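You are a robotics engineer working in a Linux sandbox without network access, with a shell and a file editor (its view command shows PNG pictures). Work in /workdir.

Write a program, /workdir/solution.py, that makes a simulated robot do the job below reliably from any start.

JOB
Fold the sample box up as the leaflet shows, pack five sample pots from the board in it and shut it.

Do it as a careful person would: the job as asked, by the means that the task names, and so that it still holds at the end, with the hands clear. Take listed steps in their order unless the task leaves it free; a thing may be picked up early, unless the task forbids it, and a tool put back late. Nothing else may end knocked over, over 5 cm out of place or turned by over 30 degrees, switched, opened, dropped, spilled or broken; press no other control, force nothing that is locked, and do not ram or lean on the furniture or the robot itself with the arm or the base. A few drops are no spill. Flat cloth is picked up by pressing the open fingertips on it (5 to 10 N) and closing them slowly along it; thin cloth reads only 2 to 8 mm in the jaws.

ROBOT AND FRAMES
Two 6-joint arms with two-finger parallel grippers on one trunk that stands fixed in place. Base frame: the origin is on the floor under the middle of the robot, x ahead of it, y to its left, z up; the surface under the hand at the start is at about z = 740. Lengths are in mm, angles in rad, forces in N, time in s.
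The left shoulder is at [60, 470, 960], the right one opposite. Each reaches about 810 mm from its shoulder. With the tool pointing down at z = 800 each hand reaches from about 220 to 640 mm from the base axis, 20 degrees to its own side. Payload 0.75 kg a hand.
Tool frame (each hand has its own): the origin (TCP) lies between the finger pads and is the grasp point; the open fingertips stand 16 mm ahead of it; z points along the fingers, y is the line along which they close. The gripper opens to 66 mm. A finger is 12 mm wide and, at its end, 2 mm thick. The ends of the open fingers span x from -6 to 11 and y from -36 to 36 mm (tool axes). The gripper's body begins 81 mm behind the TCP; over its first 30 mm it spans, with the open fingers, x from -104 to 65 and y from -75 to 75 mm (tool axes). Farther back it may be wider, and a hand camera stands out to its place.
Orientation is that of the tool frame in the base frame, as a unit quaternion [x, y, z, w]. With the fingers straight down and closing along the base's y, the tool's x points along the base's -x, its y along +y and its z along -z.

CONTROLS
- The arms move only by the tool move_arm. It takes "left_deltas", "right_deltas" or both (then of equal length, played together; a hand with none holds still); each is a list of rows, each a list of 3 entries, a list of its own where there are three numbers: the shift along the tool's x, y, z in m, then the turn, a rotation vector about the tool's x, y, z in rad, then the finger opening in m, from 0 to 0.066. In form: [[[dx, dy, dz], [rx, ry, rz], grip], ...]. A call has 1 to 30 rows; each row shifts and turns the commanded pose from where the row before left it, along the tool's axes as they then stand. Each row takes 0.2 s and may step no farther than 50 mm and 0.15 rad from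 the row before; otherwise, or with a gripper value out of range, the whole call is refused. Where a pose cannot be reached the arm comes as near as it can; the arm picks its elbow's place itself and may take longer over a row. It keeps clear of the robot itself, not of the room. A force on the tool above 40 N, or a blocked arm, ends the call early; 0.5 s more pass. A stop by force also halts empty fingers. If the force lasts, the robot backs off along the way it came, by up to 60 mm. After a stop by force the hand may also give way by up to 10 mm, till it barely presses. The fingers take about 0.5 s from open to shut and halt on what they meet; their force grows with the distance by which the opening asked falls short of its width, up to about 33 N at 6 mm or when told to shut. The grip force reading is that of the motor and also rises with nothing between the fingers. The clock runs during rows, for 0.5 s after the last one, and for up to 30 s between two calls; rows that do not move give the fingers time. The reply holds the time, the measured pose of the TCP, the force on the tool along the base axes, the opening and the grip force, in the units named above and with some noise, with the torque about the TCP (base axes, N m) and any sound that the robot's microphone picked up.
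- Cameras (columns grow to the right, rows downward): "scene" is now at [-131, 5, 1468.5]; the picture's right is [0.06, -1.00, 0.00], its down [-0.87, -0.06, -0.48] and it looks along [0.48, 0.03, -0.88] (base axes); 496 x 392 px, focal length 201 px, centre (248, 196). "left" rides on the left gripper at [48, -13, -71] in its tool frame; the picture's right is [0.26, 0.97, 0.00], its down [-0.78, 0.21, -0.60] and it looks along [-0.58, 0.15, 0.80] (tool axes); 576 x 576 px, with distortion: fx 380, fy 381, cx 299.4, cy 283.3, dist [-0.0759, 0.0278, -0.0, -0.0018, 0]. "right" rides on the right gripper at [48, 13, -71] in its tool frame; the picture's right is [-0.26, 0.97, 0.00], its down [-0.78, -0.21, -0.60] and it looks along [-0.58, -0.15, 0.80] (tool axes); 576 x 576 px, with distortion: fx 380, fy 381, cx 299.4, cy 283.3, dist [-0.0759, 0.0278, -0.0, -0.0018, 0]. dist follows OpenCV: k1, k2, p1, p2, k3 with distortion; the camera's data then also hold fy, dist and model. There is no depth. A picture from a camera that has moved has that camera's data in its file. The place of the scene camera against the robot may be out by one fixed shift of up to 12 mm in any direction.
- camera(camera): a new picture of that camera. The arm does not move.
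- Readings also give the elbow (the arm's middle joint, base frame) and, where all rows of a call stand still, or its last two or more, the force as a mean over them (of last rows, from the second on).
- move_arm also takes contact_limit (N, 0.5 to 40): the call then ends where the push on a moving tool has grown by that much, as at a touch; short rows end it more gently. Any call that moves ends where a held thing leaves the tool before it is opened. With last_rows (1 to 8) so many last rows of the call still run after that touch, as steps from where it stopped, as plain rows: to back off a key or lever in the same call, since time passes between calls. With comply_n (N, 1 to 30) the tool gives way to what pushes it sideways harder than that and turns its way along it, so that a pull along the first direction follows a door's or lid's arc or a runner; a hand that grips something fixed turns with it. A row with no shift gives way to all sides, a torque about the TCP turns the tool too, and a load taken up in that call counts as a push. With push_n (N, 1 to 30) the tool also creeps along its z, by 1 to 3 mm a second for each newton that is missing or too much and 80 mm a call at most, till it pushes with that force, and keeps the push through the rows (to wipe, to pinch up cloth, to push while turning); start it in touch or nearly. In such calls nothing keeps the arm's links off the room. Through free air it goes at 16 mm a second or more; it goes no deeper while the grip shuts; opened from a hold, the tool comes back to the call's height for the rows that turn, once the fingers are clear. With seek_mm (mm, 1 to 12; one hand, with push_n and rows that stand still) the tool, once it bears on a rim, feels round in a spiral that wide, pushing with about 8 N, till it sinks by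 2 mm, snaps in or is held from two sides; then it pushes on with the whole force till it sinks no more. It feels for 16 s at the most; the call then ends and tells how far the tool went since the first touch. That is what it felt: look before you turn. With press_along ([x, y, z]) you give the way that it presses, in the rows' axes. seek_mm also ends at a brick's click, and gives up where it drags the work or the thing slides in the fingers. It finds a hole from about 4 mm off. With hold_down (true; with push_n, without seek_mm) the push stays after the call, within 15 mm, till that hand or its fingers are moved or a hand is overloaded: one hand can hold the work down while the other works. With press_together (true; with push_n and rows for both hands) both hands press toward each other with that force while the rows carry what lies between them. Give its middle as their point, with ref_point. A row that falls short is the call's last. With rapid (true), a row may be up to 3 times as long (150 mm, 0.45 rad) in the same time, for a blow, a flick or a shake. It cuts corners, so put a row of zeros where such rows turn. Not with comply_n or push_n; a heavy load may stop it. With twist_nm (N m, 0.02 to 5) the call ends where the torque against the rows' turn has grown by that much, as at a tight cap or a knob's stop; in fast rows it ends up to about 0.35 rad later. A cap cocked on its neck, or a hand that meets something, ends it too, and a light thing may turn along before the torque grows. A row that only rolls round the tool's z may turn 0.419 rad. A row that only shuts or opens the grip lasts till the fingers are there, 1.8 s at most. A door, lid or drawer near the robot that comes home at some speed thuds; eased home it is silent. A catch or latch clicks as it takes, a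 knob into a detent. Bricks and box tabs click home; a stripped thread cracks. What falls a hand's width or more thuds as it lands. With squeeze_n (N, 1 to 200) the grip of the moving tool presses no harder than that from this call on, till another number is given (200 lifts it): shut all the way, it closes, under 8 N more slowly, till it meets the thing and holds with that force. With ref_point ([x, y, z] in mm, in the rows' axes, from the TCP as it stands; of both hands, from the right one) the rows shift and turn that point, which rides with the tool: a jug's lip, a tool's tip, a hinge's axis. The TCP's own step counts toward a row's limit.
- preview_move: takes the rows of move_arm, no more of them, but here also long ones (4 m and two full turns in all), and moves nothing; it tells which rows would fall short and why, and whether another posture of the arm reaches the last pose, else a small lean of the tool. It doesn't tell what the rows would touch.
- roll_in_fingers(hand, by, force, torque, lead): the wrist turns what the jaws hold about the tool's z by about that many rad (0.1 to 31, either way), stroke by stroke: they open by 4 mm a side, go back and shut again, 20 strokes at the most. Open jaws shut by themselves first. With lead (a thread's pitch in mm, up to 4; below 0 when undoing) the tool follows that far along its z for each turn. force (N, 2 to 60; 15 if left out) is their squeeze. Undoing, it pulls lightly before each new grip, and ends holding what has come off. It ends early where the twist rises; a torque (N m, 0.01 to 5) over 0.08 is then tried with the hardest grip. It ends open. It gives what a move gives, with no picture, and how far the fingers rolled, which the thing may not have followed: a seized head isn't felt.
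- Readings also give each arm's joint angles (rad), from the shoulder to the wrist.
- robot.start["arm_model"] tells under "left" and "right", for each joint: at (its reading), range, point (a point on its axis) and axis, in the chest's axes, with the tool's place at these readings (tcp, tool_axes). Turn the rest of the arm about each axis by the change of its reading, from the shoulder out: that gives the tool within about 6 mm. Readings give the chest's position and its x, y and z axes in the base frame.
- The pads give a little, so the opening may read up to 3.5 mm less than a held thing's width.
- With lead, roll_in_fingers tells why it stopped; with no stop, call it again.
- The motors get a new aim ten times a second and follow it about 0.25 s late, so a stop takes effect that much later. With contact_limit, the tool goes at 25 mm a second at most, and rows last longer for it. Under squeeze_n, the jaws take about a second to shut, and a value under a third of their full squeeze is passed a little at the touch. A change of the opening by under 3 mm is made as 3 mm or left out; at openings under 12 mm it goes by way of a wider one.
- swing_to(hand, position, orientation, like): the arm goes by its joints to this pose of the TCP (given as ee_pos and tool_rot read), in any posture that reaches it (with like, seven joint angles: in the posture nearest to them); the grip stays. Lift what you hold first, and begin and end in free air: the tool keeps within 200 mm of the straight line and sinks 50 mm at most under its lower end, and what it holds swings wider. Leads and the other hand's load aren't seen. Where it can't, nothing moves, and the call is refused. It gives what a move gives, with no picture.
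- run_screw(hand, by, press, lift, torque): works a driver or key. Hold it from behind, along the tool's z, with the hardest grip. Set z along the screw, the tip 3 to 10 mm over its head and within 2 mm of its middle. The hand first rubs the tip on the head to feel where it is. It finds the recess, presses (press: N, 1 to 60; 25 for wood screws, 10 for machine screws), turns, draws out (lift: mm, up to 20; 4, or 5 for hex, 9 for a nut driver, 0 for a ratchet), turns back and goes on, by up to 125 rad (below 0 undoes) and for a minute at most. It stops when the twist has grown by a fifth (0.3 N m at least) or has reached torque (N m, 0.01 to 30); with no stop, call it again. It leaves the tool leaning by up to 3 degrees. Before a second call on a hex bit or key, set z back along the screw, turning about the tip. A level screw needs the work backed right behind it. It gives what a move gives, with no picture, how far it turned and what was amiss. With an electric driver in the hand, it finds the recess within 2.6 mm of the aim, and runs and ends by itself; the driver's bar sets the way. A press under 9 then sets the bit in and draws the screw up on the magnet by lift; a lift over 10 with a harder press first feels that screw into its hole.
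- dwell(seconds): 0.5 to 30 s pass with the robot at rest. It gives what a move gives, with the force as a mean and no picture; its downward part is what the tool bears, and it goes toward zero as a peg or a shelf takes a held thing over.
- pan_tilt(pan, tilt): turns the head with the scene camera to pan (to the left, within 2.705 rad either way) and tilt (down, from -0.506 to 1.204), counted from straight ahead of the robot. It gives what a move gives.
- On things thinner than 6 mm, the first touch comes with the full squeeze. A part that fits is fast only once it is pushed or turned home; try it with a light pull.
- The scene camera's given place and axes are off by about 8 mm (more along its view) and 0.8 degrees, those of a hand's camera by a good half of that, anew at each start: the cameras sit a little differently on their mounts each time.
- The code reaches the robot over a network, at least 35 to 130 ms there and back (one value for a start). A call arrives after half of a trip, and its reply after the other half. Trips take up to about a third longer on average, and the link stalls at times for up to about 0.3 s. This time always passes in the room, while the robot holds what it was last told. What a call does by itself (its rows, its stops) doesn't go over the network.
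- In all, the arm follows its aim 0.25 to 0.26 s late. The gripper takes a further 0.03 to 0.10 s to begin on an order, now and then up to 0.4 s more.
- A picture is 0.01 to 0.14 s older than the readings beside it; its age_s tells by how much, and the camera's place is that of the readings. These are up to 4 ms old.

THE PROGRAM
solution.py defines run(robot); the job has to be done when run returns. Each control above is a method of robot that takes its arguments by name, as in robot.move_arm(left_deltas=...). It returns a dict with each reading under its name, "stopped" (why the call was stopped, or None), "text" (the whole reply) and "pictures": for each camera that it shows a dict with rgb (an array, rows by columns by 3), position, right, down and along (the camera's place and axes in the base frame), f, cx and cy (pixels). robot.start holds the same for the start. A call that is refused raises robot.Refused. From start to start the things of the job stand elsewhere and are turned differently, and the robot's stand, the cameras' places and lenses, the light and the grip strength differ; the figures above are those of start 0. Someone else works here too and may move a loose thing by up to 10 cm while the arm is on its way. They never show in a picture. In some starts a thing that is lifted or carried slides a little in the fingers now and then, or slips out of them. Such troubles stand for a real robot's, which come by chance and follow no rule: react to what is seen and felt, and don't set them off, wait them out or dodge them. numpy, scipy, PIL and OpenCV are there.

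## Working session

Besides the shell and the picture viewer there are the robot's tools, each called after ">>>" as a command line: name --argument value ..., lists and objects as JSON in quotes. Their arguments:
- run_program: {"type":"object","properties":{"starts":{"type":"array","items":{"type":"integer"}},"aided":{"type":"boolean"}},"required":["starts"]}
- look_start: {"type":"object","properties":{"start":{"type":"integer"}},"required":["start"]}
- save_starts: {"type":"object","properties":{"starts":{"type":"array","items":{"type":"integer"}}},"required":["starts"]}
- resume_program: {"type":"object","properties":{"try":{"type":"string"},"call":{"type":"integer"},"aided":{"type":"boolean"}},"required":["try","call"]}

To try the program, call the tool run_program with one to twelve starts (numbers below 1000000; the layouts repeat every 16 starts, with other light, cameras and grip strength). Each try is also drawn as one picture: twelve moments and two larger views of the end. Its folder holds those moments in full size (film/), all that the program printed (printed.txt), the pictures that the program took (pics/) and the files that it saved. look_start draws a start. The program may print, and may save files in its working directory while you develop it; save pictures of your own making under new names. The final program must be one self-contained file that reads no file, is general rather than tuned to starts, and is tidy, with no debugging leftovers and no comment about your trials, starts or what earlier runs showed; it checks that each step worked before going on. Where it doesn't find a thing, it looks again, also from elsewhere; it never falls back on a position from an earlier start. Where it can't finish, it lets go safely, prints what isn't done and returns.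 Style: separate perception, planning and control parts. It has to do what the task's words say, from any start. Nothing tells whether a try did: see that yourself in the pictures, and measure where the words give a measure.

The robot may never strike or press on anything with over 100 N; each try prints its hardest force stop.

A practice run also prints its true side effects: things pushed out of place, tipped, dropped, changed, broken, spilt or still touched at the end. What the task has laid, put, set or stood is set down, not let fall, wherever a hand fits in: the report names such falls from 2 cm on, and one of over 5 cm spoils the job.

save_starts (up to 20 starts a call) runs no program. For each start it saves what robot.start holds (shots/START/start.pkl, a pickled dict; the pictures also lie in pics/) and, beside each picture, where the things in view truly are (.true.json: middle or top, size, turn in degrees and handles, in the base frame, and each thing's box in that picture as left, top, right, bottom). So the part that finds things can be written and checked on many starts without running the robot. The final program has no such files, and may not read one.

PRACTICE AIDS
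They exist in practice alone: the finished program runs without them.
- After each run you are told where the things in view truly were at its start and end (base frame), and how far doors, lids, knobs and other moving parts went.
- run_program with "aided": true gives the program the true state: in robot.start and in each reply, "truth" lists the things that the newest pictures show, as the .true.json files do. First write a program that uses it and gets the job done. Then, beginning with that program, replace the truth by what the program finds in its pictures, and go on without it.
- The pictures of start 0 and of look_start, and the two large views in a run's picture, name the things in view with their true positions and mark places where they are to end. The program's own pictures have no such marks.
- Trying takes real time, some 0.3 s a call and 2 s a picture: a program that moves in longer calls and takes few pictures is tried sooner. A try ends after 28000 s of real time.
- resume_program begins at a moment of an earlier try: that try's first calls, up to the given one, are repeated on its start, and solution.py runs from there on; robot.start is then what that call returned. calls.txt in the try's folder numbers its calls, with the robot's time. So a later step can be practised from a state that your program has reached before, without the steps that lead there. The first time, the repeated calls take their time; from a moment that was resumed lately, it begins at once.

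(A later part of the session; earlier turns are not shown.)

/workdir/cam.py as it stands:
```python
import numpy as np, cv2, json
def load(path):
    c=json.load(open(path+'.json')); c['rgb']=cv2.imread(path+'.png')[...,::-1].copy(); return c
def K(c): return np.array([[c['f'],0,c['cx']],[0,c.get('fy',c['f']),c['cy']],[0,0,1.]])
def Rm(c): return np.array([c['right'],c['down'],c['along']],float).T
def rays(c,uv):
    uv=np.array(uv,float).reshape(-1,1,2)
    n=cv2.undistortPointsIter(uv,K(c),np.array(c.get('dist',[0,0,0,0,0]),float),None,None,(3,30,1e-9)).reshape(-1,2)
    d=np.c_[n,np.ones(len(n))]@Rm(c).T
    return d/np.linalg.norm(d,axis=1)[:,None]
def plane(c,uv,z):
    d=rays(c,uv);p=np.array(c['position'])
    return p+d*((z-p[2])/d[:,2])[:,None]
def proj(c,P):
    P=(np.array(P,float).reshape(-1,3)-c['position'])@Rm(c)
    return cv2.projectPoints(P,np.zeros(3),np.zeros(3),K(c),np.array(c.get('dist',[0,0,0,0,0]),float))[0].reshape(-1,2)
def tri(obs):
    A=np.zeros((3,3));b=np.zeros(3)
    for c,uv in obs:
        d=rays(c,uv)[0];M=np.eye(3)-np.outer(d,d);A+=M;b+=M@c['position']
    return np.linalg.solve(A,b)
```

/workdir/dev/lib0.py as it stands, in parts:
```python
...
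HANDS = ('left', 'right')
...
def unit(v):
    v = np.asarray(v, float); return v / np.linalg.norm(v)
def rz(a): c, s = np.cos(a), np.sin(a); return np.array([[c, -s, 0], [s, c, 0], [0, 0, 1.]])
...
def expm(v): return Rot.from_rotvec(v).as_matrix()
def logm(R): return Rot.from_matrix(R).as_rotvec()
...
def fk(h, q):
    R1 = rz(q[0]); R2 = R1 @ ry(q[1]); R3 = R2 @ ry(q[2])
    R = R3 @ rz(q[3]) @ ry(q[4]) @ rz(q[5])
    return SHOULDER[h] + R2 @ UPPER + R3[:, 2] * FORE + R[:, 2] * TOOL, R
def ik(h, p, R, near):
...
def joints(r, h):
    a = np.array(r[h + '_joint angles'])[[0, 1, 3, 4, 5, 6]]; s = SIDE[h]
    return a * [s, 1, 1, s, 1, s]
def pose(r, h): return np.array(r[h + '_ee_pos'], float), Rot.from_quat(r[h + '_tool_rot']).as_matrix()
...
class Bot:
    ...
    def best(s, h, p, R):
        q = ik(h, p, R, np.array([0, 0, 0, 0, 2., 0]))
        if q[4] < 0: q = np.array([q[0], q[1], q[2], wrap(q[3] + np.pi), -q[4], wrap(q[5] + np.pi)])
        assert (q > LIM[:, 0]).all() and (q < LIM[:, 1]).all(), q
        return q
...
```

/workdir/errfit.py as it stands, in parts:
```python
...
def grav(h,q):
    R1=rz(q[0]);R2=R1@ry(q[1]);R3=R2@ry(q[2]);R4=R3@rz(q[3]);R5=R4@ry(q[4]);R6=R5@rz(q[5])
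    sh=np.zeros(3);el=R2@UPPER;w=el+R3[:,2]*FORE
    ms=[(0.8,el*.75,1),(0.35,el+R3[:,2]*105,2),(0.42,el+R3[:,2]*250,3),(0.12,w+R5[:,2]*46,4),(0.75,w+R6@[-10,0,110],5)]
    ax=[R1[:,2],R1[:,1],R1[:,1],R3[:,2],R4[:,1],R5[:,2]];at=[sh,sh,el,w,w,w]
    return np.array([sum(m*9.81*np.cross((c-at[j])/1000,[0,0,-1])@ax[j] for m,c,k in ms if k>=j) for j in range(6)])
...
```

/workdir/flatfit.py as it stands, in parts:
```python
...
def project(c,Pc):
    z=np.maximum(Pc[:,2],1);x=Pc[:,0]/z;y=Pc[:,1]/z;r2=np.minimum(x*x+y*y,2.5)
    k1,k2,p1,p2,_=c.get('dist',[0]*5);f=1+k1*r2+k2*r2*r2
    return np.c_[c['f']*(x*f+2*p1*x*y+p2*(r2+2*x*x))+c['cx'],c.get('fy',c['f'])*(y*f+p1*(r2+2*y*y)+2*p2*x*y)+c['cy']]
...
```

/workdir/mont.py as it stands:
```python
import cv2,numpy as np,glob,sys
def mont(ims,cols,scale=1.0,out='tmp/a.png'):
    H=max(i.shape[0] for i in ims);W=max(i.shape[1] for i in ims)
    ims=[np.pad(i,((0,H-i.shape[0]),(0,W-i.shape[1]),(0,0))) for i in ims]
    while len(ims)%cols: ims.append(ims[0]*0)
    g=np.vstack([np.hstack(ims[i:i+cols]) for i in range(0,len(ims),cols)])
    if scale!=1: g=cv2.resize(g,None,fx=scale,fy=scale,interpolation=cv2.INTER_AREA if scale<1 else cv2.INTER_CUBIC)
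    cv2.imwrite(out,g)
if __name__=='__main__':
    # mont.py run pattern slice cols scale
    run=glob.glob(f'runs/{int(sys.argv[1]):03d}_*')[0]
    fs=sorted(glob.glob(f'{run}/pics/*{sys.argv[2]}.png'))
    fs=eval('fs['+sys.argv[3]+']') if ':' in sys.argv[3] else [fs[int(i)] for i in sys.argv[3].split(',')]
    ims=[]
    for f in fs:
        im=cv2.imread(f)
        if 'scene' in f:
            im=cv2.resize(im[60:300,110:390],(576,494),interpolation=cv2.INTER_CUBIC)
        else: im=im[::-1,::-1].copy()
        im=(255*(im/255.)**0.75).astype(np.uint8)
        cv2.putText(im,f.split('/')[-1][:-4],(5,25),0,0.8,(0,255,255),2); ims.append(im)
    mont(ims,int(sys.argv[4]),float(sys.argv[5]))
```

```bash
cd /workdir; cat > lay.py <<'E'
import json,glob,numpy as np,cv2,sys
sys.path.insert(0,'dev')
from flatfit import outline
from lib0 import rz
import itertools
def layout(s):
    T={}
    pots=[]
    for f in glob.glob(f'shots/{s}/pics/*.true.json'):
        for t in json.load(open(f))['things']:
            if t['name']=='sample pot':
                if not any(np.linalg.norm(np.array(t['centre'])-p)<5 for p in pots): pots.append(np.array(t['centre']))
            else: T[t['name']]=t
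    if 'board' not in T:
        P=np.array(pots)[:,:2];M=np.array([(-40,-85),(-40,0),(-40,85),(40,-43),(40,43)]);best=(1e9,)
        for a in range(0,360):
            Q=M@rz(np.radians(a))[:2,:2].T
            for q in Q:
                c=P[0]-q;e=np.linalg.norm(P[:,None]-(Q+c)[None],axis=2).min(1).sum()
                if e<best[0]:best=(e,c,a)
        T['board']=dict(centre=list(best[1])+[744],yaw=best[2],size=[160,240,9])
    return T,pots
def rect(t):
    a,b=t['size'][:2];return np.array([(-a,-b),(a,-b),(a,b),(-a,b)])/2@rz(np.radians(t['yaw']))[:2,:2].T+t['centre'][:2]
if __name__=='__main__':
    ims=[]
    for s in range(16):
        T,pots=layout(s);im=np.full((280,360,3),255,np.uint8)
        px=lambda P:(np.c_[(700-np.array(P)[:,1])*.3,(900-np.array(P)[:,0])*.3]).astype(np.int32)
        for v in range(-500,900,100):
            cv2.polylines(im,[px([(v,-500),(v,700)])],0,(225,)*3);cv2.polylines(im,[px([(0,v),(900,v)])],0,(225,)*3 if v else (150,)*3)
        for y in (470,-470):
            c=px([(60,y)])[0];cv2.circle(im,tuple(map(int,c)),180,(255,150,0));cv2.circle(im,tuple(map(int,c)),5,(255,150,0),-1);cv2.circle(im,tuple(map(int,c)),222,(255,220,180))
        b=T['sample box'];cv2.polylines(im,[px(np.array(outline)@rz(np.radians(b['yaw']))[:2,:2].T+b['centre'][:2]),px(rect(b))],1,(0,100,200))
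        cv2.polylines(im,[px(rect(T['board']))],1,(0,120,0))
        for p in pots: cv2.circle(im,tuple(map(int,px([p])[0])),6,(200,0,200))
        if 'box leaflet' in T:
            l=T['box leaflet'];print(s,l)
            if 'size' in l and 'yaw' in l: cv2.polylines(im,[px(rect(l))],1,(0,0,200))
        print(s,np.round(T['board']['centre']),T['board']['yaw'],len(pots),rect(T['board'])[np.argmax(rect(T['board'])[:,1])].round())
        cv2.putText(im,str(s),(5,20),0,.7,(0,0,0),2);ims.append(im)
    from mont import mont;mont(ims,4)
E
python3 lay.py
```

```text
0 [ 406. -205.  744.] 165.0 5 [360. -68.]
1 [ 330. -199.  744.] 145.0 5 [333. -55.]
2 [ 416. -249.  744.] 178 5 [ 340. -126.]
3 [ 363. -107.  744.] 33.0 5 [365.  37.]
4 [ 315. -234.  744.] 143.0 5 [323. -90.]
5 [ 315. -125.  744.] 27.0 5 [332.  18.]
6 [452. -57. 744.] 191 5 [507.  76.]
7 [434. -72. 744.] 242 5 [366.  55.]
8 [ 433. -136.  744.] -59.0 5 [495.  -6.]
9 [ 388. -141.  744.] 200 5 [422.  -1.]
10 [ 395. -186.  744.] -57.0 5 [452. -54.]
11 [ 329. -161.  744.] 64.0 5 [256. -36.]
12 [ 472. -112.  744.] 147.0 5 [470.  32.]
13 [ 328. -103.  744.] 153.0 5 [311.  40.]
14 [ 374. -125.  744.] -82.0 5 [482. -29.]
15 [ 479. -145.  744.] 147.0 5 [477.  -1.]
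```

View /workdir/tmp/a.png

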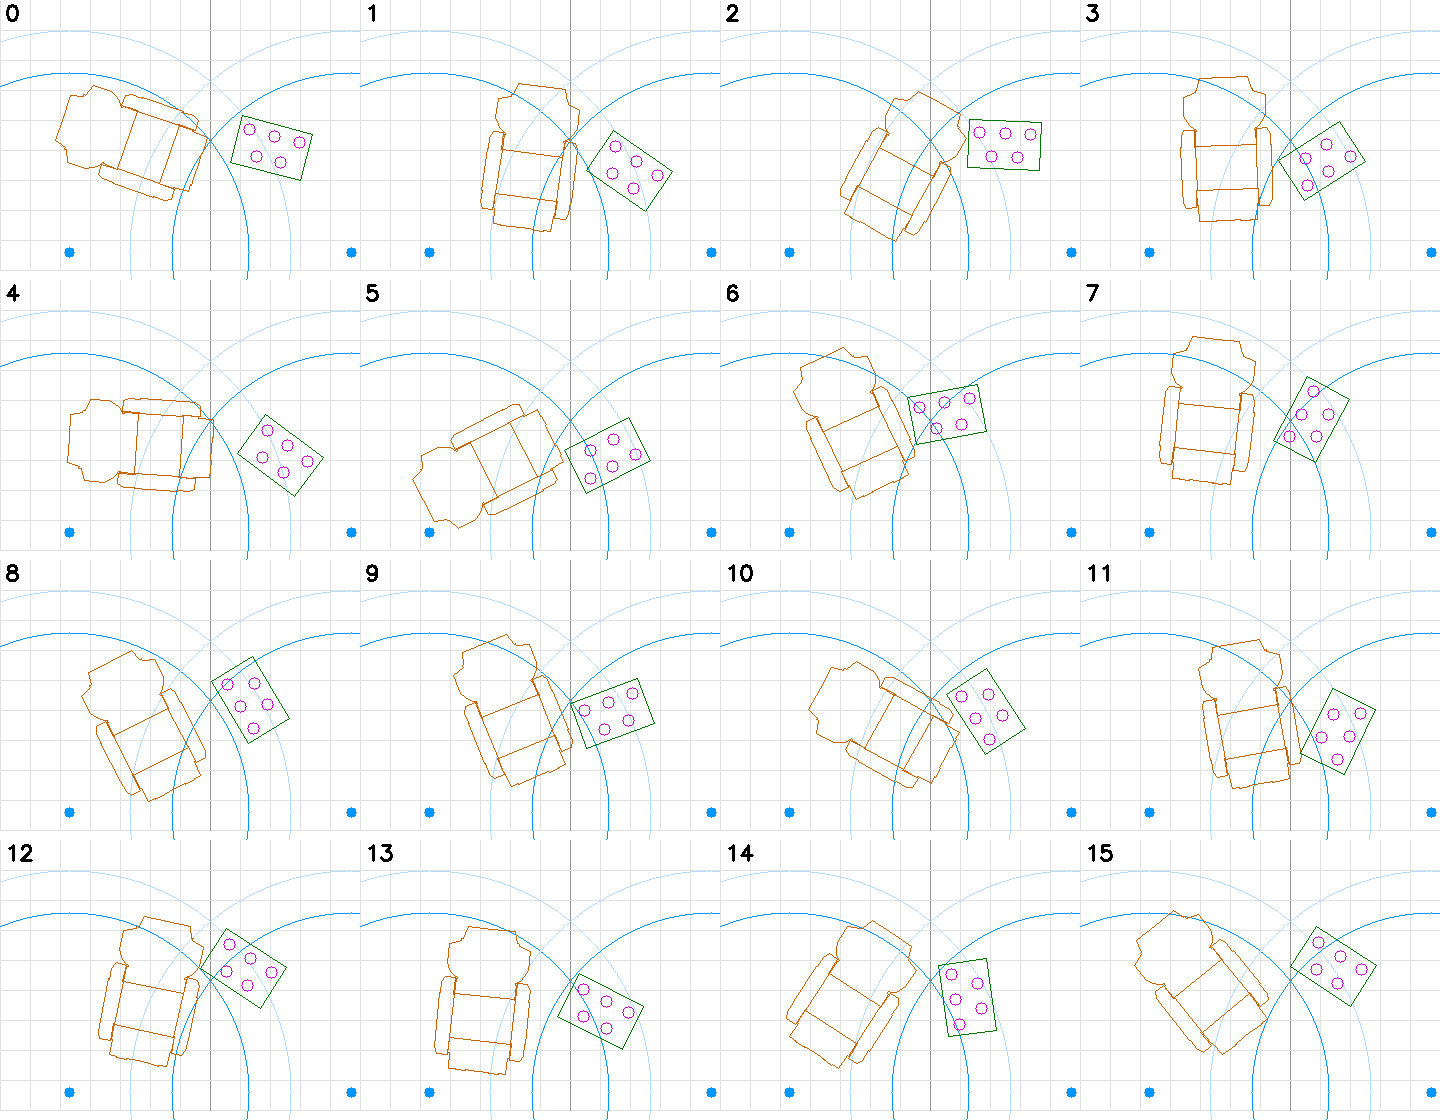

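```bash
cd /workdir; cat > fing.py <<'E'
from flatfit import *
from mont import mont
ims=[]
for s in (10,11,3):
    S=pickle.load(open(f'shots/{s}/start.pkl','rb'))
    for h in HANDS:
        c=S['pictures'][h];p,R=pose(S,h)
        mp=R.T@(c['position']-p);mR=R.T@C.Rm(c)
        print(s,h,mp,np.round(mR[:,2],3),c['f'],c['cx'],c['cy'],S[h+'_finger_gap'],c.get('dist'))
        im=(255*(c['rgb'][...,::-1]/255.)**.6).astype(np.uint8).copy()
        im=cv2.resize(im,None,fx=2,fy=2,interpolation=cv2.INTER_CUBIC)
        for y in (-33,33):
            P=np.array([[x,y+np.sign(y)*d,z] for x,d,z in [(-6,0,0),(-6,0,16),(6,0,16),(6,2,16),(6,0,16),(6,0,0)]])
            uv=project(c,(P-mp)@mR)*2+.5
            cv2.polylines(im,[(uv*16).astype(np.int32)],0,(0,255,0),1,16,4)
        ims.append(im[::-1,::-1][520:920,200:1000])
mont(ims,2)
E
python3 fing.py
```

```text
10 left [ 48.3 -13.  -70.3] [-0.6  0.2  0.8] 380.0 299.4 283.3 66.1 [-0.1  0.  -0.  -0.   0. ]
10 right [ 47.6  12.1 -71.8] [-0.6 -0.2  0.8] 380.0 299.4 283.3 66.1 [-0.1  0.  -0.  -0.   0. ]
11 left [ 47.8 -12.4 -70.6] [-0.6  0.2  0.8] 380.0 299.4 283.3 65.9 [-0.1  0.  -0.  -0.   0. ]
11 right [ 49.1  13.4 -72.4] [-0.6 -0.2  0.8] 380.0 299.4 283.3 65.9 [-0.1  0.  -0.  -0.   0. ]
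3 left [ 47.8 -12.7 -70.8] [-0.6  0.2  0.8] 380.0 299.4 283.3 66.1 [-0.1  0.  -0.  -0.   0. ]
3 right [ 48.2  13.9 -72.4] [-0.6 -0.2  0.8] 380.0 299.4 283.3 66.1 [-0.1  0.  -0.  -0.   0. ]
```

View /workdir/tmp/a.png

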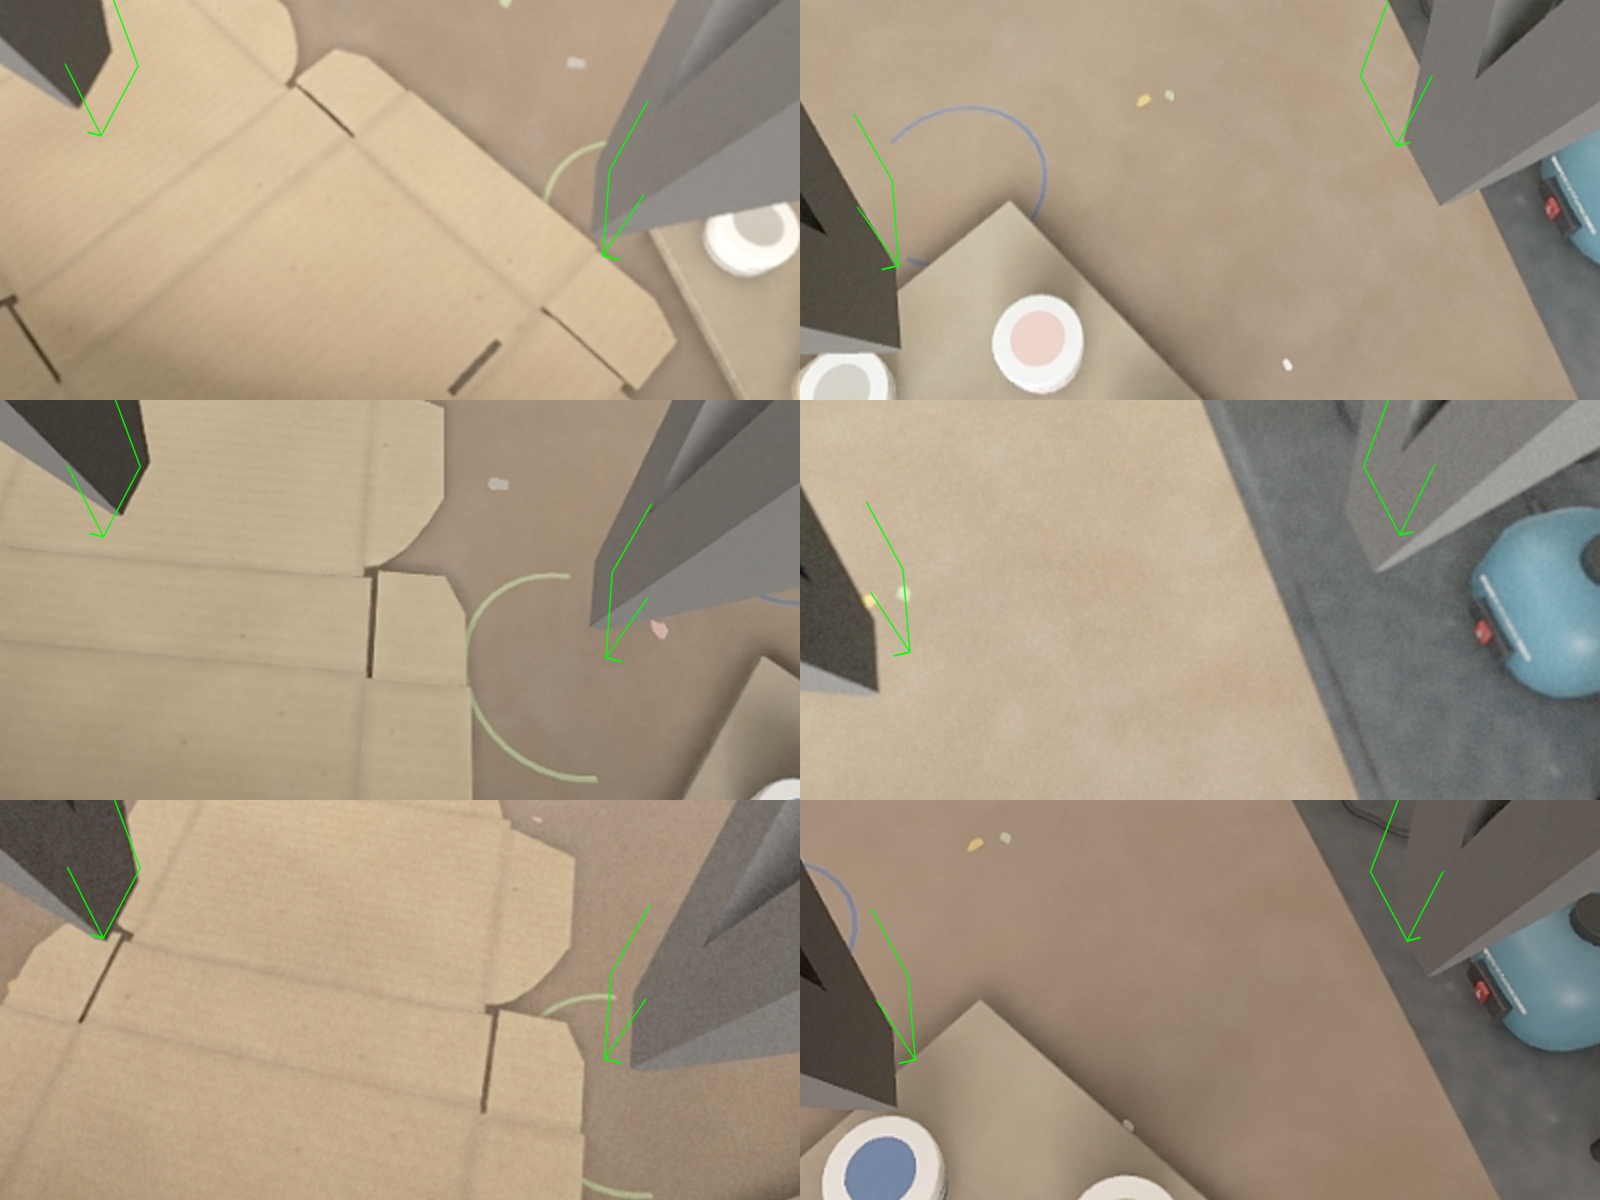

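```bash
cd /workdir; cat > fing2.py <<'E'
from flatfit import *
from mont import mont
from scipy.optimize import least_squares
np.set_printoptions(precision=2,suppress=True,linewidth=200)
NOM={}
for h,s in (('left',-1),('right',1)):
    a=unit([-0.58,-s*0.15,0.80]);r=np.array([-s*0.26,0.97,0]);r=unit(r-a*(a@r));NOM[h]=(np.array([48,s*13,-71.]),np.c_[r,np.cross(a,r),a])
def feat(c):
    g=np.log(cv2.GaussianBlur(c['rgb'].astype(np.float32),(0,0),0.8)+10)
    return np.dstack([g[...,1],3*(g[...,0]-g[...,2])])
def edges(sh,gap):
    xa,xb,sa,sb,so,th=sh
    P=[];T=[];K=[]
    for s in (1,-1):
        y=s*gap/2
        A=np.array([xa,y,16]);B=np.array([xb,y,16]);Bo=B+[0,s*th,0]
        for k,(a,b,n) in enumerate([(A+np.array([-sa,0,-1])*30,A,15),(A,B,8),(Bo,Bo+np.array([sb,s*so,-1])*25,15)]):
            t=(np.arange(n)+1)/(n+1);P.append(a+(b-a)*t[:,None]);T.append(np.tile(unit(b-a)*s,(n,1)));K+= [k]*n
    return np.vstack(P),np.vstack(T),np.array(K)
def geo(c,mp,mR,x,P,T):
    R=expm(np.radians(x[3:]))@mR;p=mp+x[:3]
    uv=project(c,(P-p)@R);d=project(c,(P+T*.2-p)@R)-uv;d/=np.linalg.norm(d,axis=1)[:,None]
    return uv,np.c_[d[:,1],-d[:,0]]
def look(F,uv): return cv2.remap(F,uv[...,0].astype(np.float32),uv[...,1].astype(np.float32),cv2.INTER_LINEAR,borderMode=cv2.BORDER_REPLICATE)
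def meas(F,uv,n,rg):
    o=np.arange(-rg-1,rg+1.01,.5);pr=look(F,uv[:,None]+n[:,None]*o[None,:,None])
    d=np.linalg.norm(pr[:,2:]-pr[:,:-2],axis=2);o=o[1:-1];k=np.argmax((d*np.exp(-.5*(o/rg)**2))[:,1:-1],1)+1;a=np.arange(len(k))
    den=d[a,k-1]-2*d[a,k]+d[a,k+1];off=o[k]+.5*np.clip(.5*(d[a,k-1]-d[a,k+1])/np.minimum(den,-1e-6),-1,1)
    return uv+n*off[:,None],np.clip(d[a,k]/.1,0,1)
D=[]
for s in range(16):
    S=pickle.load(open(f'shots/{s}/start.pkl','rb'))
    for h in HANDS:
        c=S['pictures'][h];p,R=pose(S,h);D.append(dict(s=s,h=h,c=c,F=feat(c),mp=R.T@(c['position']-p),mR=R.T@C.Rm(c),x=np.zeros(6),gap=66.))
for h in HANDS: print(h,np.mean([d['mp'] for d in D if d['h']==h],0),np.std([d['mp'] for d in D if d['h']==h],0),np.round(np.mean([d['mR'] for d in D if d['h']==h],0),4).tolist(),np.degrees(np.std([logm(d['mR']@NOM[h][1].T) for d in D if d['h']==h],0)))
sh=np.array([-5,6,.15,.35,.4,.5])
for rnd in range(3):
  P,T,K=edges(sh,66)
  for d in D:
    if rnd<2:
        uv,n=geo(d['c'],d['mp'],d['mR'],np.zeros(6),P,T)
        g=np.mgrid[-14:14.1:1,-12:12.1:1,-14:14.1:2].reshape(3,-1).T@d['mR'].T
        U=project(d['c'],((P[None]-d['mp']-g[:,None])@d['mR']).reshape(-1,3)).reshape(len(g),-1,2)
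        Fb=cv2.GaussianBlur(d['F'],(0,0),1.5);df=look(Fb,U+n*3)-look(Fb,U-n*3)
        sc=np.minimum(np.linalg.norm(df,axis=2),.5).mean(1);d['x']=np.r_[g[np.argmax(sc)],0,0,0]
  for rg in (8,5,3):
    P,T,K=edges(sh,66)
    for d in D:
        uv,d['n']=geo(d['c'],d['mp'],d['mR'],d['x'],P,T);d['m'],d['w']=meas(d['F'],uv,d['n'],rg)
    def res(z):
        P,T,K=edges(z[:6],66);out=[]
        for i,d in enumerate(D):
            x=z[6+6*i:12+6*i];uv=project(d['c'],(P-d['mp']-x[:3])@expm(np.radians(x[3:]))@d['mR'])
            out+=[((uv-d['m'])*d['n']).sum(1)*d['w'],x/[4,4,4,.3,.3,.3]]
        return np.concatenate(out)
    sp=np.zeros((len(D)*(len(P)+6),6+6*len(D)));sp[:,:6]=1
    for i in range(len(D)): sp[i*(len(P)+6):(i+1)*(len(P)+6),6+6*i:12+6*i]=1
    r=least_squares(res,np.r_[sh,np.concatenate([d['x'] for d in D])],loss='soft_l1',jac_sparsity=sp,x_scale='jac',max_nfev=30);sh=r.x[:6]
    for i,d in enumerate(D): d['x']=r.x[6+6*i:12+6*i];d['e']=np.median(abs(r.fun.reshape(len(D),-1)[i]))
  print(np.round(sh,3),r.cost)
for d in D: print(d['s'],d['h'],d['x'],d['x'][:3]@d['mR'],round(d['e'],2))
print(np.mean([d['x'] for d in D],0))
ims=[]
for d in D[18:24]:
    im=(255*(d['c']['rgb'][...,::-1]/255.)**.6).astype(np.uint8).copy();im=cv2.resize(im,None,fx=1.3,fy=1.3)
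    for u in geo(d['c'],d['mp'],d['mR'],d['x'],*edges(sh,66)[:2])[0]: cv2.circle(im,tuple((u*1.3+.5).astype(int)),1,(0,255,0),-1)
    ims.append(im[::-1,::-1][200:600])
mont(ims,2)
E
time python3 fing2.py; python3 errfit.py tmp/fit011.pkl tmp/fit004.pkl | grep "'t': 20"
```

```text
left [ 47.98 -12.83 -70.55] [0.19 0.2  0.17] [[0.2564, -0.7761, -0.5762], [0.9666, 0.2056, 0.1532], [-0.0004, -0.5962, 0.8028]] [0.04 0.07 0.05]
right [ 48.07  12.67 -72.  ] [0.62 0.83 0.22] [[-0.2561, -0.776, -0.5763], [0.9666, -0.2055, -0.1529], [0.0002, -0.5963, 0.8028]] [0.04 0.05 0.06]
[-1.79  8.43  0.17  0.29  0.15 -1.03] 1000.5436239972308
[-1.6   9.29  0.17  0.25  0.31 -2.22] 396.408676494346
[-1.58  9.31  0.17  0.25  0.3  -2.19] 396.44151064833505
0 left [-1.12  0.98 -5.68  1.16 -0.04 -0.01] [ 0.66  4.47 -3.76] 0.26
0 right [-2.38 -4.    2.17 -1.41 -0.33 -0.52] [-3.25  1.37  3.73] 0.31
1 left [ 4.08  2.77 -3.19  1.23  0.11 -0.07] [ 3.73 -0.69 -4.48] 0.19
1 right [-0.21 -1.17 -1.06 -1.33 -0.27  0.3 ] [-1.08  1.04 -0.55] 0.23
2 left [ 3.85  4.61 -4.48  0.76  0.26  0.22] [ 5.45  0.64 -5.1 ] 0.24
2 right [-1.58 -4.93  3.38 -0.83  0.14  0.34] [-4.37  0.22  4.37] 0.33
3 left [ 0.08  3.34  2.89  0.68  0.14 -0.1 ] [ 3.24 -1.09  2.79] 0.32
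3 right [-3.37 -3.43  3.48 -0.95 -0.89 -0.08] [-2.46  1.25  5.26] 0.28
4 left [-4.48  3.78  3.52  1.31 -0.11 -0.07] [2.51 2.16 5.99] 0.31
4 right [ 1.93 -0.47 -1.96 -1.71  0.15 -0.27] [-0.94 -0.23 -2.61] 0.31
5 left [-3.49  2.   -3.61  1.22 -0.2   0.72] [ 1.03  5.27 -0.58] 0.31
5 right [ 2.21 -3.84  0.64 -0.98  0.19  0.  ] [-4.28 -1.31 -0.18] 0.2
6 left [ 3.47  4.32 -5.65  0.95  0.4  -0.24] [ 5.06  1.57 -5.88] 0.2
6 right [-5.29 -4.46  7.19 -0.81 -0.05 -0.1 ] [-2.96  0.73  9.5 ] 0.33
7 left [ 1.42  1.47 -0.74  1.34  0.2  -0.05] [ 1.78 -0.36 -1.19] 0.26
7 right [-3.8  -3.81  8.99 -1.4  -0.14  0.03] [-2.71 -1.63  9.98] 0.36
8 left [-0.43  2.11  4.56  1.13  0.   -0.02] [ 1.93 -1.95  4.24] 0.19
8 right [-0.37  1.78  4.47 -1.71 -0.28 -0.11] [ 1.81 -2.74  3.53] 0.18
9 left [ 2.68 -1.6  -7.53  1.64  0.09 -0.06] [-0.86  2.07 -7.83] 0.25
9 right [ 4.24  1.08 -1.69 -1.88  0.14 -0.25] [-0.04 -2.51 -3.96] 0.26
10 left [ 2.24  0.24  2.84  1.79  0.36 -0.17] [ 0.8  -3.39  1.02] 0.31
10 right [-7.   -3.11  2.37 -1.9  -0.7  -0.08] [-1.2   4.66  6.42] 0.23
11 left [ 7.35  0.28 -5.11  1.01  0.32 -0.23] [ 2.14 -2.62 -8.29] 0.21
11 right [-0.89 -5.76 -2.48 -0.44 -0.06 -0.12] [-5.34  3.35 -0.6 ] 0.33
12 left [-1.03  1.88  5.34  1.22  0.23  0.03] [ 1.55 -2.    5.17] 0.26
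12 right [ 2.89  0.7  -2.7  -1.49 -0.39 -0.34] [-0.07 -0.77 -3.94] 0.36
13 left [ 0.45  2.69 -2.2   1.05 -0.29 -0.2 ] [ 2.71  1.51 -1.61] 0.27
13 right [ 1.71  1.39 -3.23 -1.92  0.22 -0.3 ] [ 0.9   0.33 -3.79] 0.29
14 left [-1.8  -0.24  2.21  1.77 -0.22  0.54] [-0.7   0.02  2.78] 0.31
14 right [ 0.22 -1.14 -4.55 -1.47 -0.09 -0.51] [-1.17  2.77 -3.61] 0.31
15 left [ 0.36  2.5  -7.27  0.25  0.17  0.14] [ 2.51  4.57 -5.66] 0.32
15 right [-4.52  1.45  0.34 -1.95 -0.2  -0.97] [2.56 3.01 2.66] 0.3
[-0.08  0.04 -0.27 -0.11 -0.04 -0.08]
left {'g': 1, 't': 20, 'r': 3} cost 87 off [ 0.62 -0.15 -0.28 -1.16  2.19 -3.1 ] flex [-0.    0.02  0.07  0.19  0.16  0.2 ] mount [ 1.37 -1.75  4.71  0.28  0.09 -0.02] world [ 5.39 -0.66  2.67 -0.77  0.22 -0.06]
right {'g': 1, 't': 20, 'r': 3} cost 79 off [-0.27  0.91 -0.16  0.91 -0.17 -4.14] flex [-0.    0.   -0.07 -0.03  0.88  0.04] mount [-10.03  -0.91   3.92  -0.29  -0.3   -0.04] world [ 1.12 -0.02  7.31  0.12 -0.28 -0.01]
left {'g': 1, 't': 20, 'r': 3} cost 71 off [-0.16  0.11 -0.35 -1.38 -3.61  0.65] flex [ 0.   -0.03  0.33  0.69  0.27  0.01] mount [ 8.34 -0.33  0.3  -0.15 -0.06  0.01] world [-5.42  1.53  8.73 -0.23  0.56  0.43]
right {'g': 1, 't': 20, 'r': 3} cost 49 off [ 0.08  0.1  -0.52 -0.05  0.31  0.24] flex [-0.   -0.01  0.09  0.3  -0.37 -0.03] mount [ 0.52 -4.79 -2.8   0.61  0.1   0.04] world [-0.32  0.83  2.08  0.34  0.36 -0.08]
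real	0m20.044s
user	0m19.649s
sys	0m0.686s
```

View /workdir/tmp/a.png

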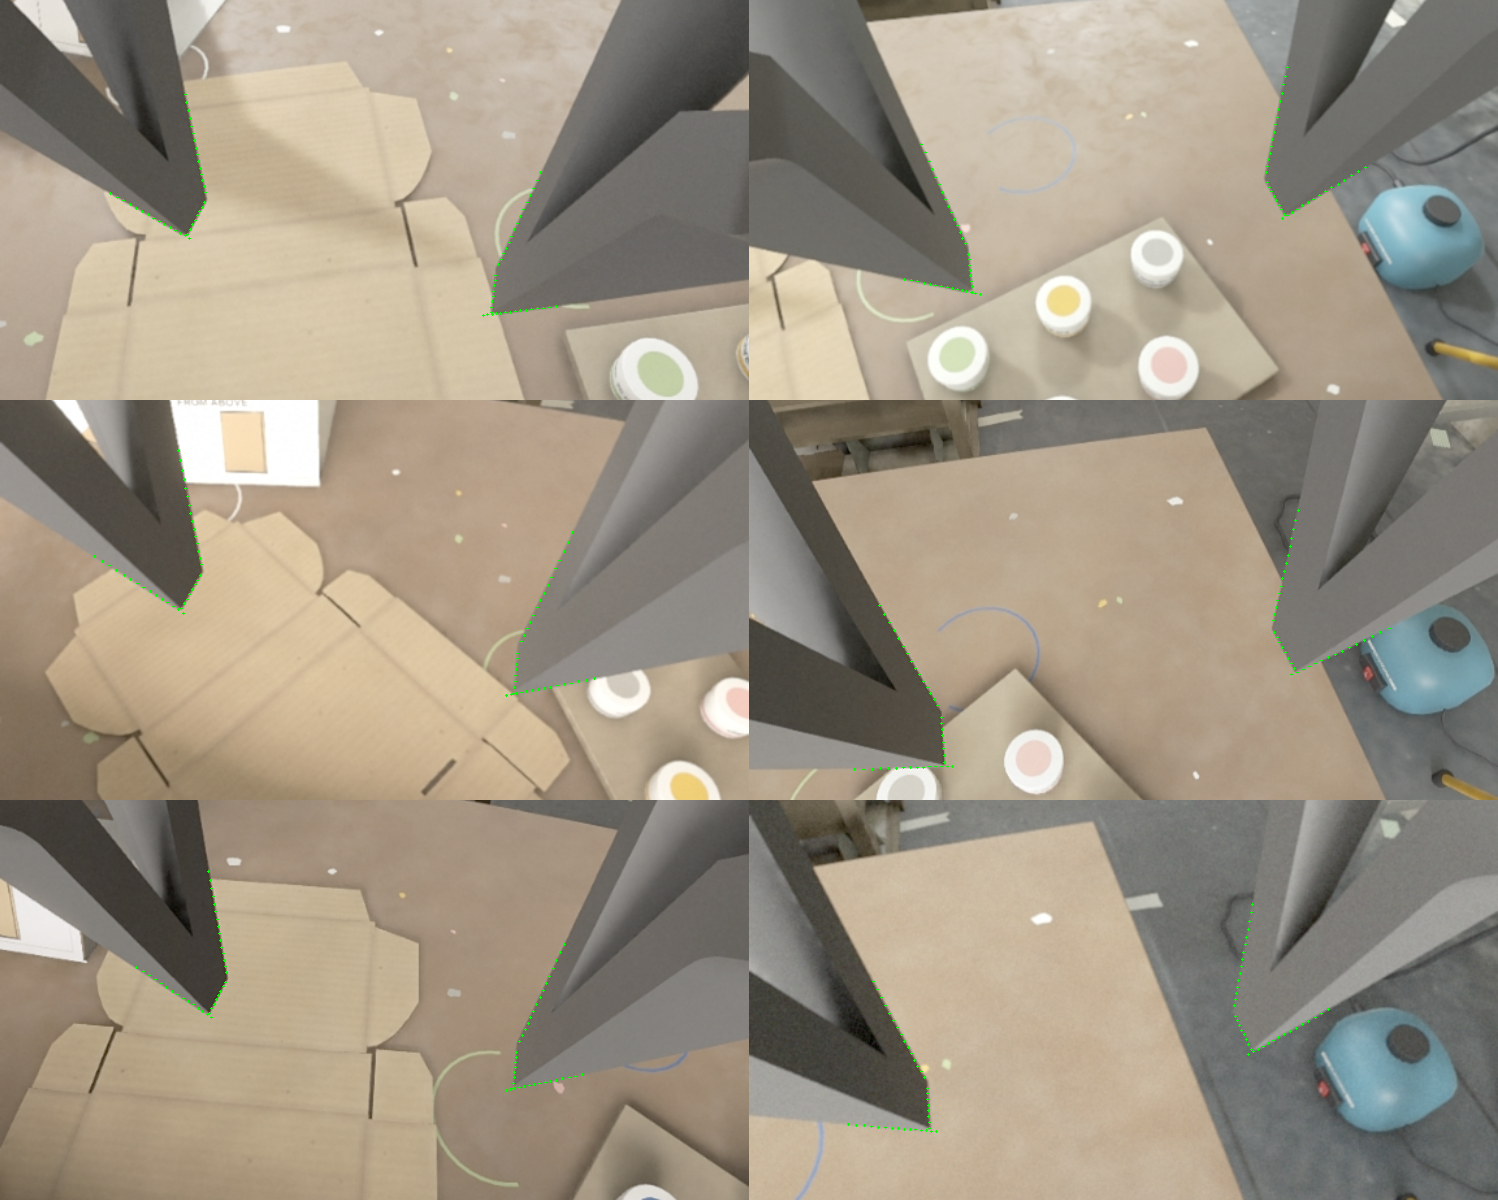

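```bash
cd /workdir; python3 - <<'E'
s=open('fing2.py').read()
s=s.replace("xa,xb,sa,sb,so,th=sh","xa,xb,sa,sb,so,y0,sy,zb=sh;th=0")
s=s.replace("y=s*gap/2","y=s*(gap/2+y0)").replace("B=np.array([xb,y,16])","B=np.array([xb,y,16+zb])").replace("np.array([-sa,0,-1])*30","np.array([-sa,s*sy,-1])*30")
s=s.replace("sh=np.array([-5,6,.15,.35,.4,.5])","sh=np.array([-2,9,.17,.25,.3,0,0,0])")
s=s.replace("edges(z[:6],66)","edges(z[:8],66)").replace("z[6+6*i:12+6*i]","z[8+6*i:14+6*i]").replace("6+6*len(D)));sp[:,:6]=1","8+6*len(D)));sp[:,:8]=1").replace(",6+6*i:12+6*i]=1",",8+6*i:14+6*i]=1").replace("sh=r.x[:6]","sh=r.x[:8]").replace("r.x[6+6*i:12+6*i]","r.x[8+6*i:14+6*i]")
s=s.replace("for d in D: print(d['s']","for d in D[18:24]: print(d['s']").replace("print(np.mean([d['x'] for d in D],0))","for k in (0,1): print(np.mean([d['x'] for d in D[k::2]],0),np.std([d['x'] for d in D[k::2]],0))")
open('fing2.py','w').write(s)
E
python3 fing2.py
```

```text
left [ 47.98 -12.83 -70.55] [0.19 0.2  0.17] [[0.2564, -0.7761, -0.5762], [0.9666, 0.2056, 0.1532], [-0.0004, -0.5962, 0.8028]] [0.04 0.07 0.05]
right [ 48.07  12.67 -72.  ] [0.62 0.83 0.22] [[-0.2561, -0.776, -0.5763], [0.9666, -0.2055, -0.1529], [0.0002, -0.5963, 0.8028]] [0.04 0.05 0.06]
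[-1.16  9.11  0.33  0.2   0.43 -0.18  0.08 -0.02] 187.66698596510437
[-1.14  9.13  0.34  0.2   0.43 -0.18  0.08 -0.02] 188.19711987352403
[-1.14  9.12  0.34  0.2   0.43 -0.18  0.08 -0.01] 188.89887852450374
9 left [ 2.6  -4.69 -6.29  0.05  0.12 -0.45] [-3.87  0.75 -7.26] 0.22
9 right [ 4.55  4.11 -0.21 -0.26 -0.01  0.14] [ 2.81 -4.25 -3.42] 0.17
10 left [ 2.54 -2.91  4.42  0.09  0.14 -0.71] [-2.17 -5.21  1.63] 0.19
10 right [-7.83 -0.67  2.91 -0.56 -0.26  0.3 ] [1.37 4.47 6.95] 0.19
11 left [ 8.16 -1.72 -3.74 -0.07 -0.03 -0.36] [ 0.42 -4.47 -7.96] 0.19
11 right [-0.85 -4.58 -1.93  0.18  0.   -0.02] [-4.2   2.75 -0.36] 0.15
[ 0.98 -0.2  -0.51  0.    0.05 -0.23] [3.19 2.1  4.36 0.13 0.15 0.28]
[-1.13  0.4   1.87 -0.16 -0.07  0.1 ] [3.45 3.18 3.57 0.15 0.18 0.27]
```

```bash
cd /workdir; cat > errfit2.py <<'E'
from errfit import *
M={('011','left'):[2.54,-2.91,4.42],('011','right'):[-7.83,-0.67,2.91],('004','left'):[8.16,-1.72,-3.74],('004','right'):[-0.85,-4.58,-1.93]}
for f in ('011','004'):
    out=pickle.load(open(f'tmp/fit{f}.pkl','rb'))
    for h in HANDS:
      for gs in (1e-3,1):
        O=[o for o in out if o['h']==h]
        Q=[ik(h,*pose(o['r'],h),joints(o['r'],h)) for o in O];G=[grav(h,q) for q in Q]
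        mounts=[(lambda p,R:(R.T@(o['c']['position']-p),R.T@C.Rm(o['c'])))(*pose(o['r'],h)) for o in O]
        mp=np.mean([m[0] for m in mounts],0)+M[f,h];mR=Rot.from_matrix([m[1] for m in mounts]).mean().as_matrix()
        W=[np.linalg.cholesky(np.linalg.inv(o['info']['cov']*4+np.diag([1e-7]*3+[.02]*3))).T for o in O]
        def errs(x):
            E=[]
            for o,q,g in zip(O,Q,G):
                p,R=fk(h,q+np.radians(x[:6])+np.radians(x[6:12])*g)
                pc=p+R@(mp+x[12:15]);Rc=R@expm(np.radians(x[15:18]))@mR
                tipc=Rc.T@(p+R[:,2]*16-pc)
                E.append((np.r_[logm(o['Rt'].T@Rc),o['Rt'].T@(pc-o['pt'])],o['Rt']@tipc+o['pt']-p-R[:,2]*16))
            return E
        sig=np.r_[[3]*6,[gs]*6,[.7]*3,[.3]*3]*1.
        s=least_squares(lambda x:np.r_[np.concatenate([w@e[0] for w,e in zip(W,errs(x))]),x/sig],np.zeros(18),loss='soft_l1');x=s.x;E=errs(x)
        print(f,h,len(O),'cost %.0f'%s.cost,'off',x[:6],'flex',x[6:12],'mount',x[12:18],'tip rms',np.sqrt(np.mean([e[1]**2 for e in E],0)))
E
python3 errfit2.py
```

```text
011 left 24 cost 199 off [ 1.16 -0.05 -0.5  -1.37  2.17 -2.34] flex [ 0. -0. -0. -0.  0. -0.] mount [-1.12  2.42  1.13  0.31  0.06 -0.11] tip rms [2.85 1.6  1.34]
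011 left 24 cost 187 off [ 1.2   0.34 -0.34 -1.42  2.25 -2.29] flex [-0.   -0.02 -0.1  -0.51 -0.14 -0.98] mount [-0.57  2.83  0.39  0.33 -0.12 -0.12] tip rms [2.55 1.61 1.38]
011 right 24 cost 99 off [-0.25  0.32 -0.41  0.83  0.17 -4.13] flex [ 0.  0.  0. -0.  0.  0.] mount [-2.05 -0.52 -0.21 -0.2  -0.26  0.  ] tip rms [1.18 1.4  1.85]
011 right 24 cost 85 off [-0.32 -0.    0.5   0.88  0.12 -4.21] flex [ 0.    0.03 -0.22 -0.3   0.76  0.1 ] mount [-2.38 -0.38 -0.37 -0.24 -0.22 -0.01] tip rms [1.16 1.38 1.78]
004 left 14 cost 115 off [-0.22 -1.23  1.61 -1.83 -3.18  0.52] flex [ 0.  0.  0. -0. -0. -0.] mount [ 0.11  2.39  0.37  0.16 -0.11 -0.13] tip rms [1.19 1.49 1.43]
004 left 14 cost 91 off [-0.26 -1.96  1.17 -1.68 -3.14  0.32] flex [-0.    0.1   0.11  1.28  0.28  0.  ] mount [ 0.27  1.51  0.38  0.21  0.06 -0.13] tip rms [1.09 1.56 1.37]
004 right 14 cost 57 off [-0.04 -0.18 -0.18  0.17  0.29  0.16] flex [-0.  0.  0.  0. -0. -0.] mount [ 1.5  -0.19 -0.21  0.36  0.11  0.05] tip rms [1.51 0.75 1.38]
004 right 14 cost 55 off [-0.03 -0.24 -0.42  0.21  0.32  0.16] flex [ 0.   -0.    0.09  0.43 -0.32 -0.02] mount [ 1.28 -0.35 -0.12  0.38  0.07  0.07] tip rms [1.53 0.74 1.37]
```

```bash
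cd /workdir; python3 - <<'E'
import pickle
L=pickle.load(open('runs/011_start10/log.pkl','rb'))
r=[e for e in L if e['kind']=='move'][3]['r']
for k,v in r.items():
    print(k,str(v)[:900 if k=='text' else 160])
print([t['name'] for t in r['truth']])
E
head -20 runs/011_start10/calls.txt | cut -c1-200
```

```text
stopped None
text time: 7.7
left_ee_pos: [284.2, 196.2, 949.0]
left_tool_rot: [0.059, 0.961, 0.108, -0.247]
left_ft_force: [1.4, -1.4, -1.6]
left_mean force: [0.96, -0.51, -1.89]
left_torque: [0.16, 0.08, -0.02]
left_finger_gap: 66.1
left_grip_force: 0.1
left_joint angles: [0.792, 0.38, 0.0, 1.517, 0.168, 1.765, 0.658]
left_elbow: [177.0, 351.0, 1215.9]
right_ee_pos: [280.6, -329.4, 1028.5]
right_tool_rot: [-0.002, 1.0, 0.0, -0.002]
right_ft_force: [2.8, 1.1, 0.6]
right_mean force: [2.15, 1.64, 1.16]
right_torque: [-0.02, 0.08, 0.01]
right_finger_gap: 66.1
right_grip_force: 0.0
right_joint angles: [0.565, -0.314, 0.0, 2.002, 0.002, 1.456, 0.562]
right_elbow: [30.1, -489.1, 1263.9]
left joints allow a turn about the tool's z of: [3.665, -2.269]
chest position: [0.1, -0.2, 960.0]
chest axes: [[1.0, 0.0, 0.0], [0.0, 1.0, 0.0], [0.0, 0.0, 1.0]]
head pan, tilt: [-0.258, 1.108]
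time 7.7
left_ee_pos [284.2, 196.2, 949.0]
left_tool_rot [0.059, 0.961, 0.108, -0.247]
left_ft_force [1.4, -1.4, -1.6]
left_mean force [0.96, -0.51, -1.89]
left_torque [0.16, 0.08, -0.02]
left_finger_gap 66.1
left_grip_force 0.1
left_joint angles [0.792, 0.38, 0.0, 1.517, 0.168, 1.765, 0.658]
left_elbow [177.0, 351.0, 1215.9]
right_ee_pos [280.6, -329.4, 1028.5]
right_tool_rot [-0.002, 1.0, 0.0, -0.002]
right_ft_force [2.8, 1.1, 0.6]
right_mean force [2.15, 1.64, 1.16]
right_torque [-0.02, 0.08, 0.01]
right_finger_gap 66.1
right_grip_force 0.0
right_joint angles [0.565, -0.314, 0.0, 2.002, 0.002, 1.456, 0.562]
right_elbow [30.1, -489.1, 1263.9]
left joints allow a turn about the tool's z of [3.665, -2.269]
chest position [0.1, -0.2, 960.0]
chest axes [[1.0, 0.0, 0.0], [0.0, 1.0, 0.0], [0.0, 0.0, 1.0]]
head pan, tilt [-0.258, 1.108]
truth [{'name': 'sample box', 'centre': [326.0, 103.0, 741.0], 'size': [203.0, 148.0, 3.0], 'yaw': -29.0, 'tilt': 0, 'foot_top_z': [740.0, 743.0]}, {'name': 'sample p
['sample box', 'sample pot', 'sample box inside', 'sample pot', 'sample pot', 'sample pot', 'sample pot', 'sample box left back ear', 'sample box left side', 'sample box back wall', 'sample box left lid wing', 'sample box lid', 'sample box left front ear', 'sample box front wall', 'sample box wall top', 'sample box right back ear']
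1 2.6 s move_arm
2 3.6 s swing_to
3 5.5 s move_arm
4 5.6 s camera
5 6.5 s move_arm
6 7.7 s move_arm
7 7.9 s camera
8 8.8 s move_arm
9 10.0 s move_arm
10 10.2 s camera
11 12.1 s move_arm
12 12.2 s camera
13 13.1 s move_arm
14 14.3 s move_arm
15 14.5 s camera
16 15.4 s move_arm
17 16.6 s move_arm
18 16.8 s camera
19 19.4 s move_arm
20 19.6 s camera
```

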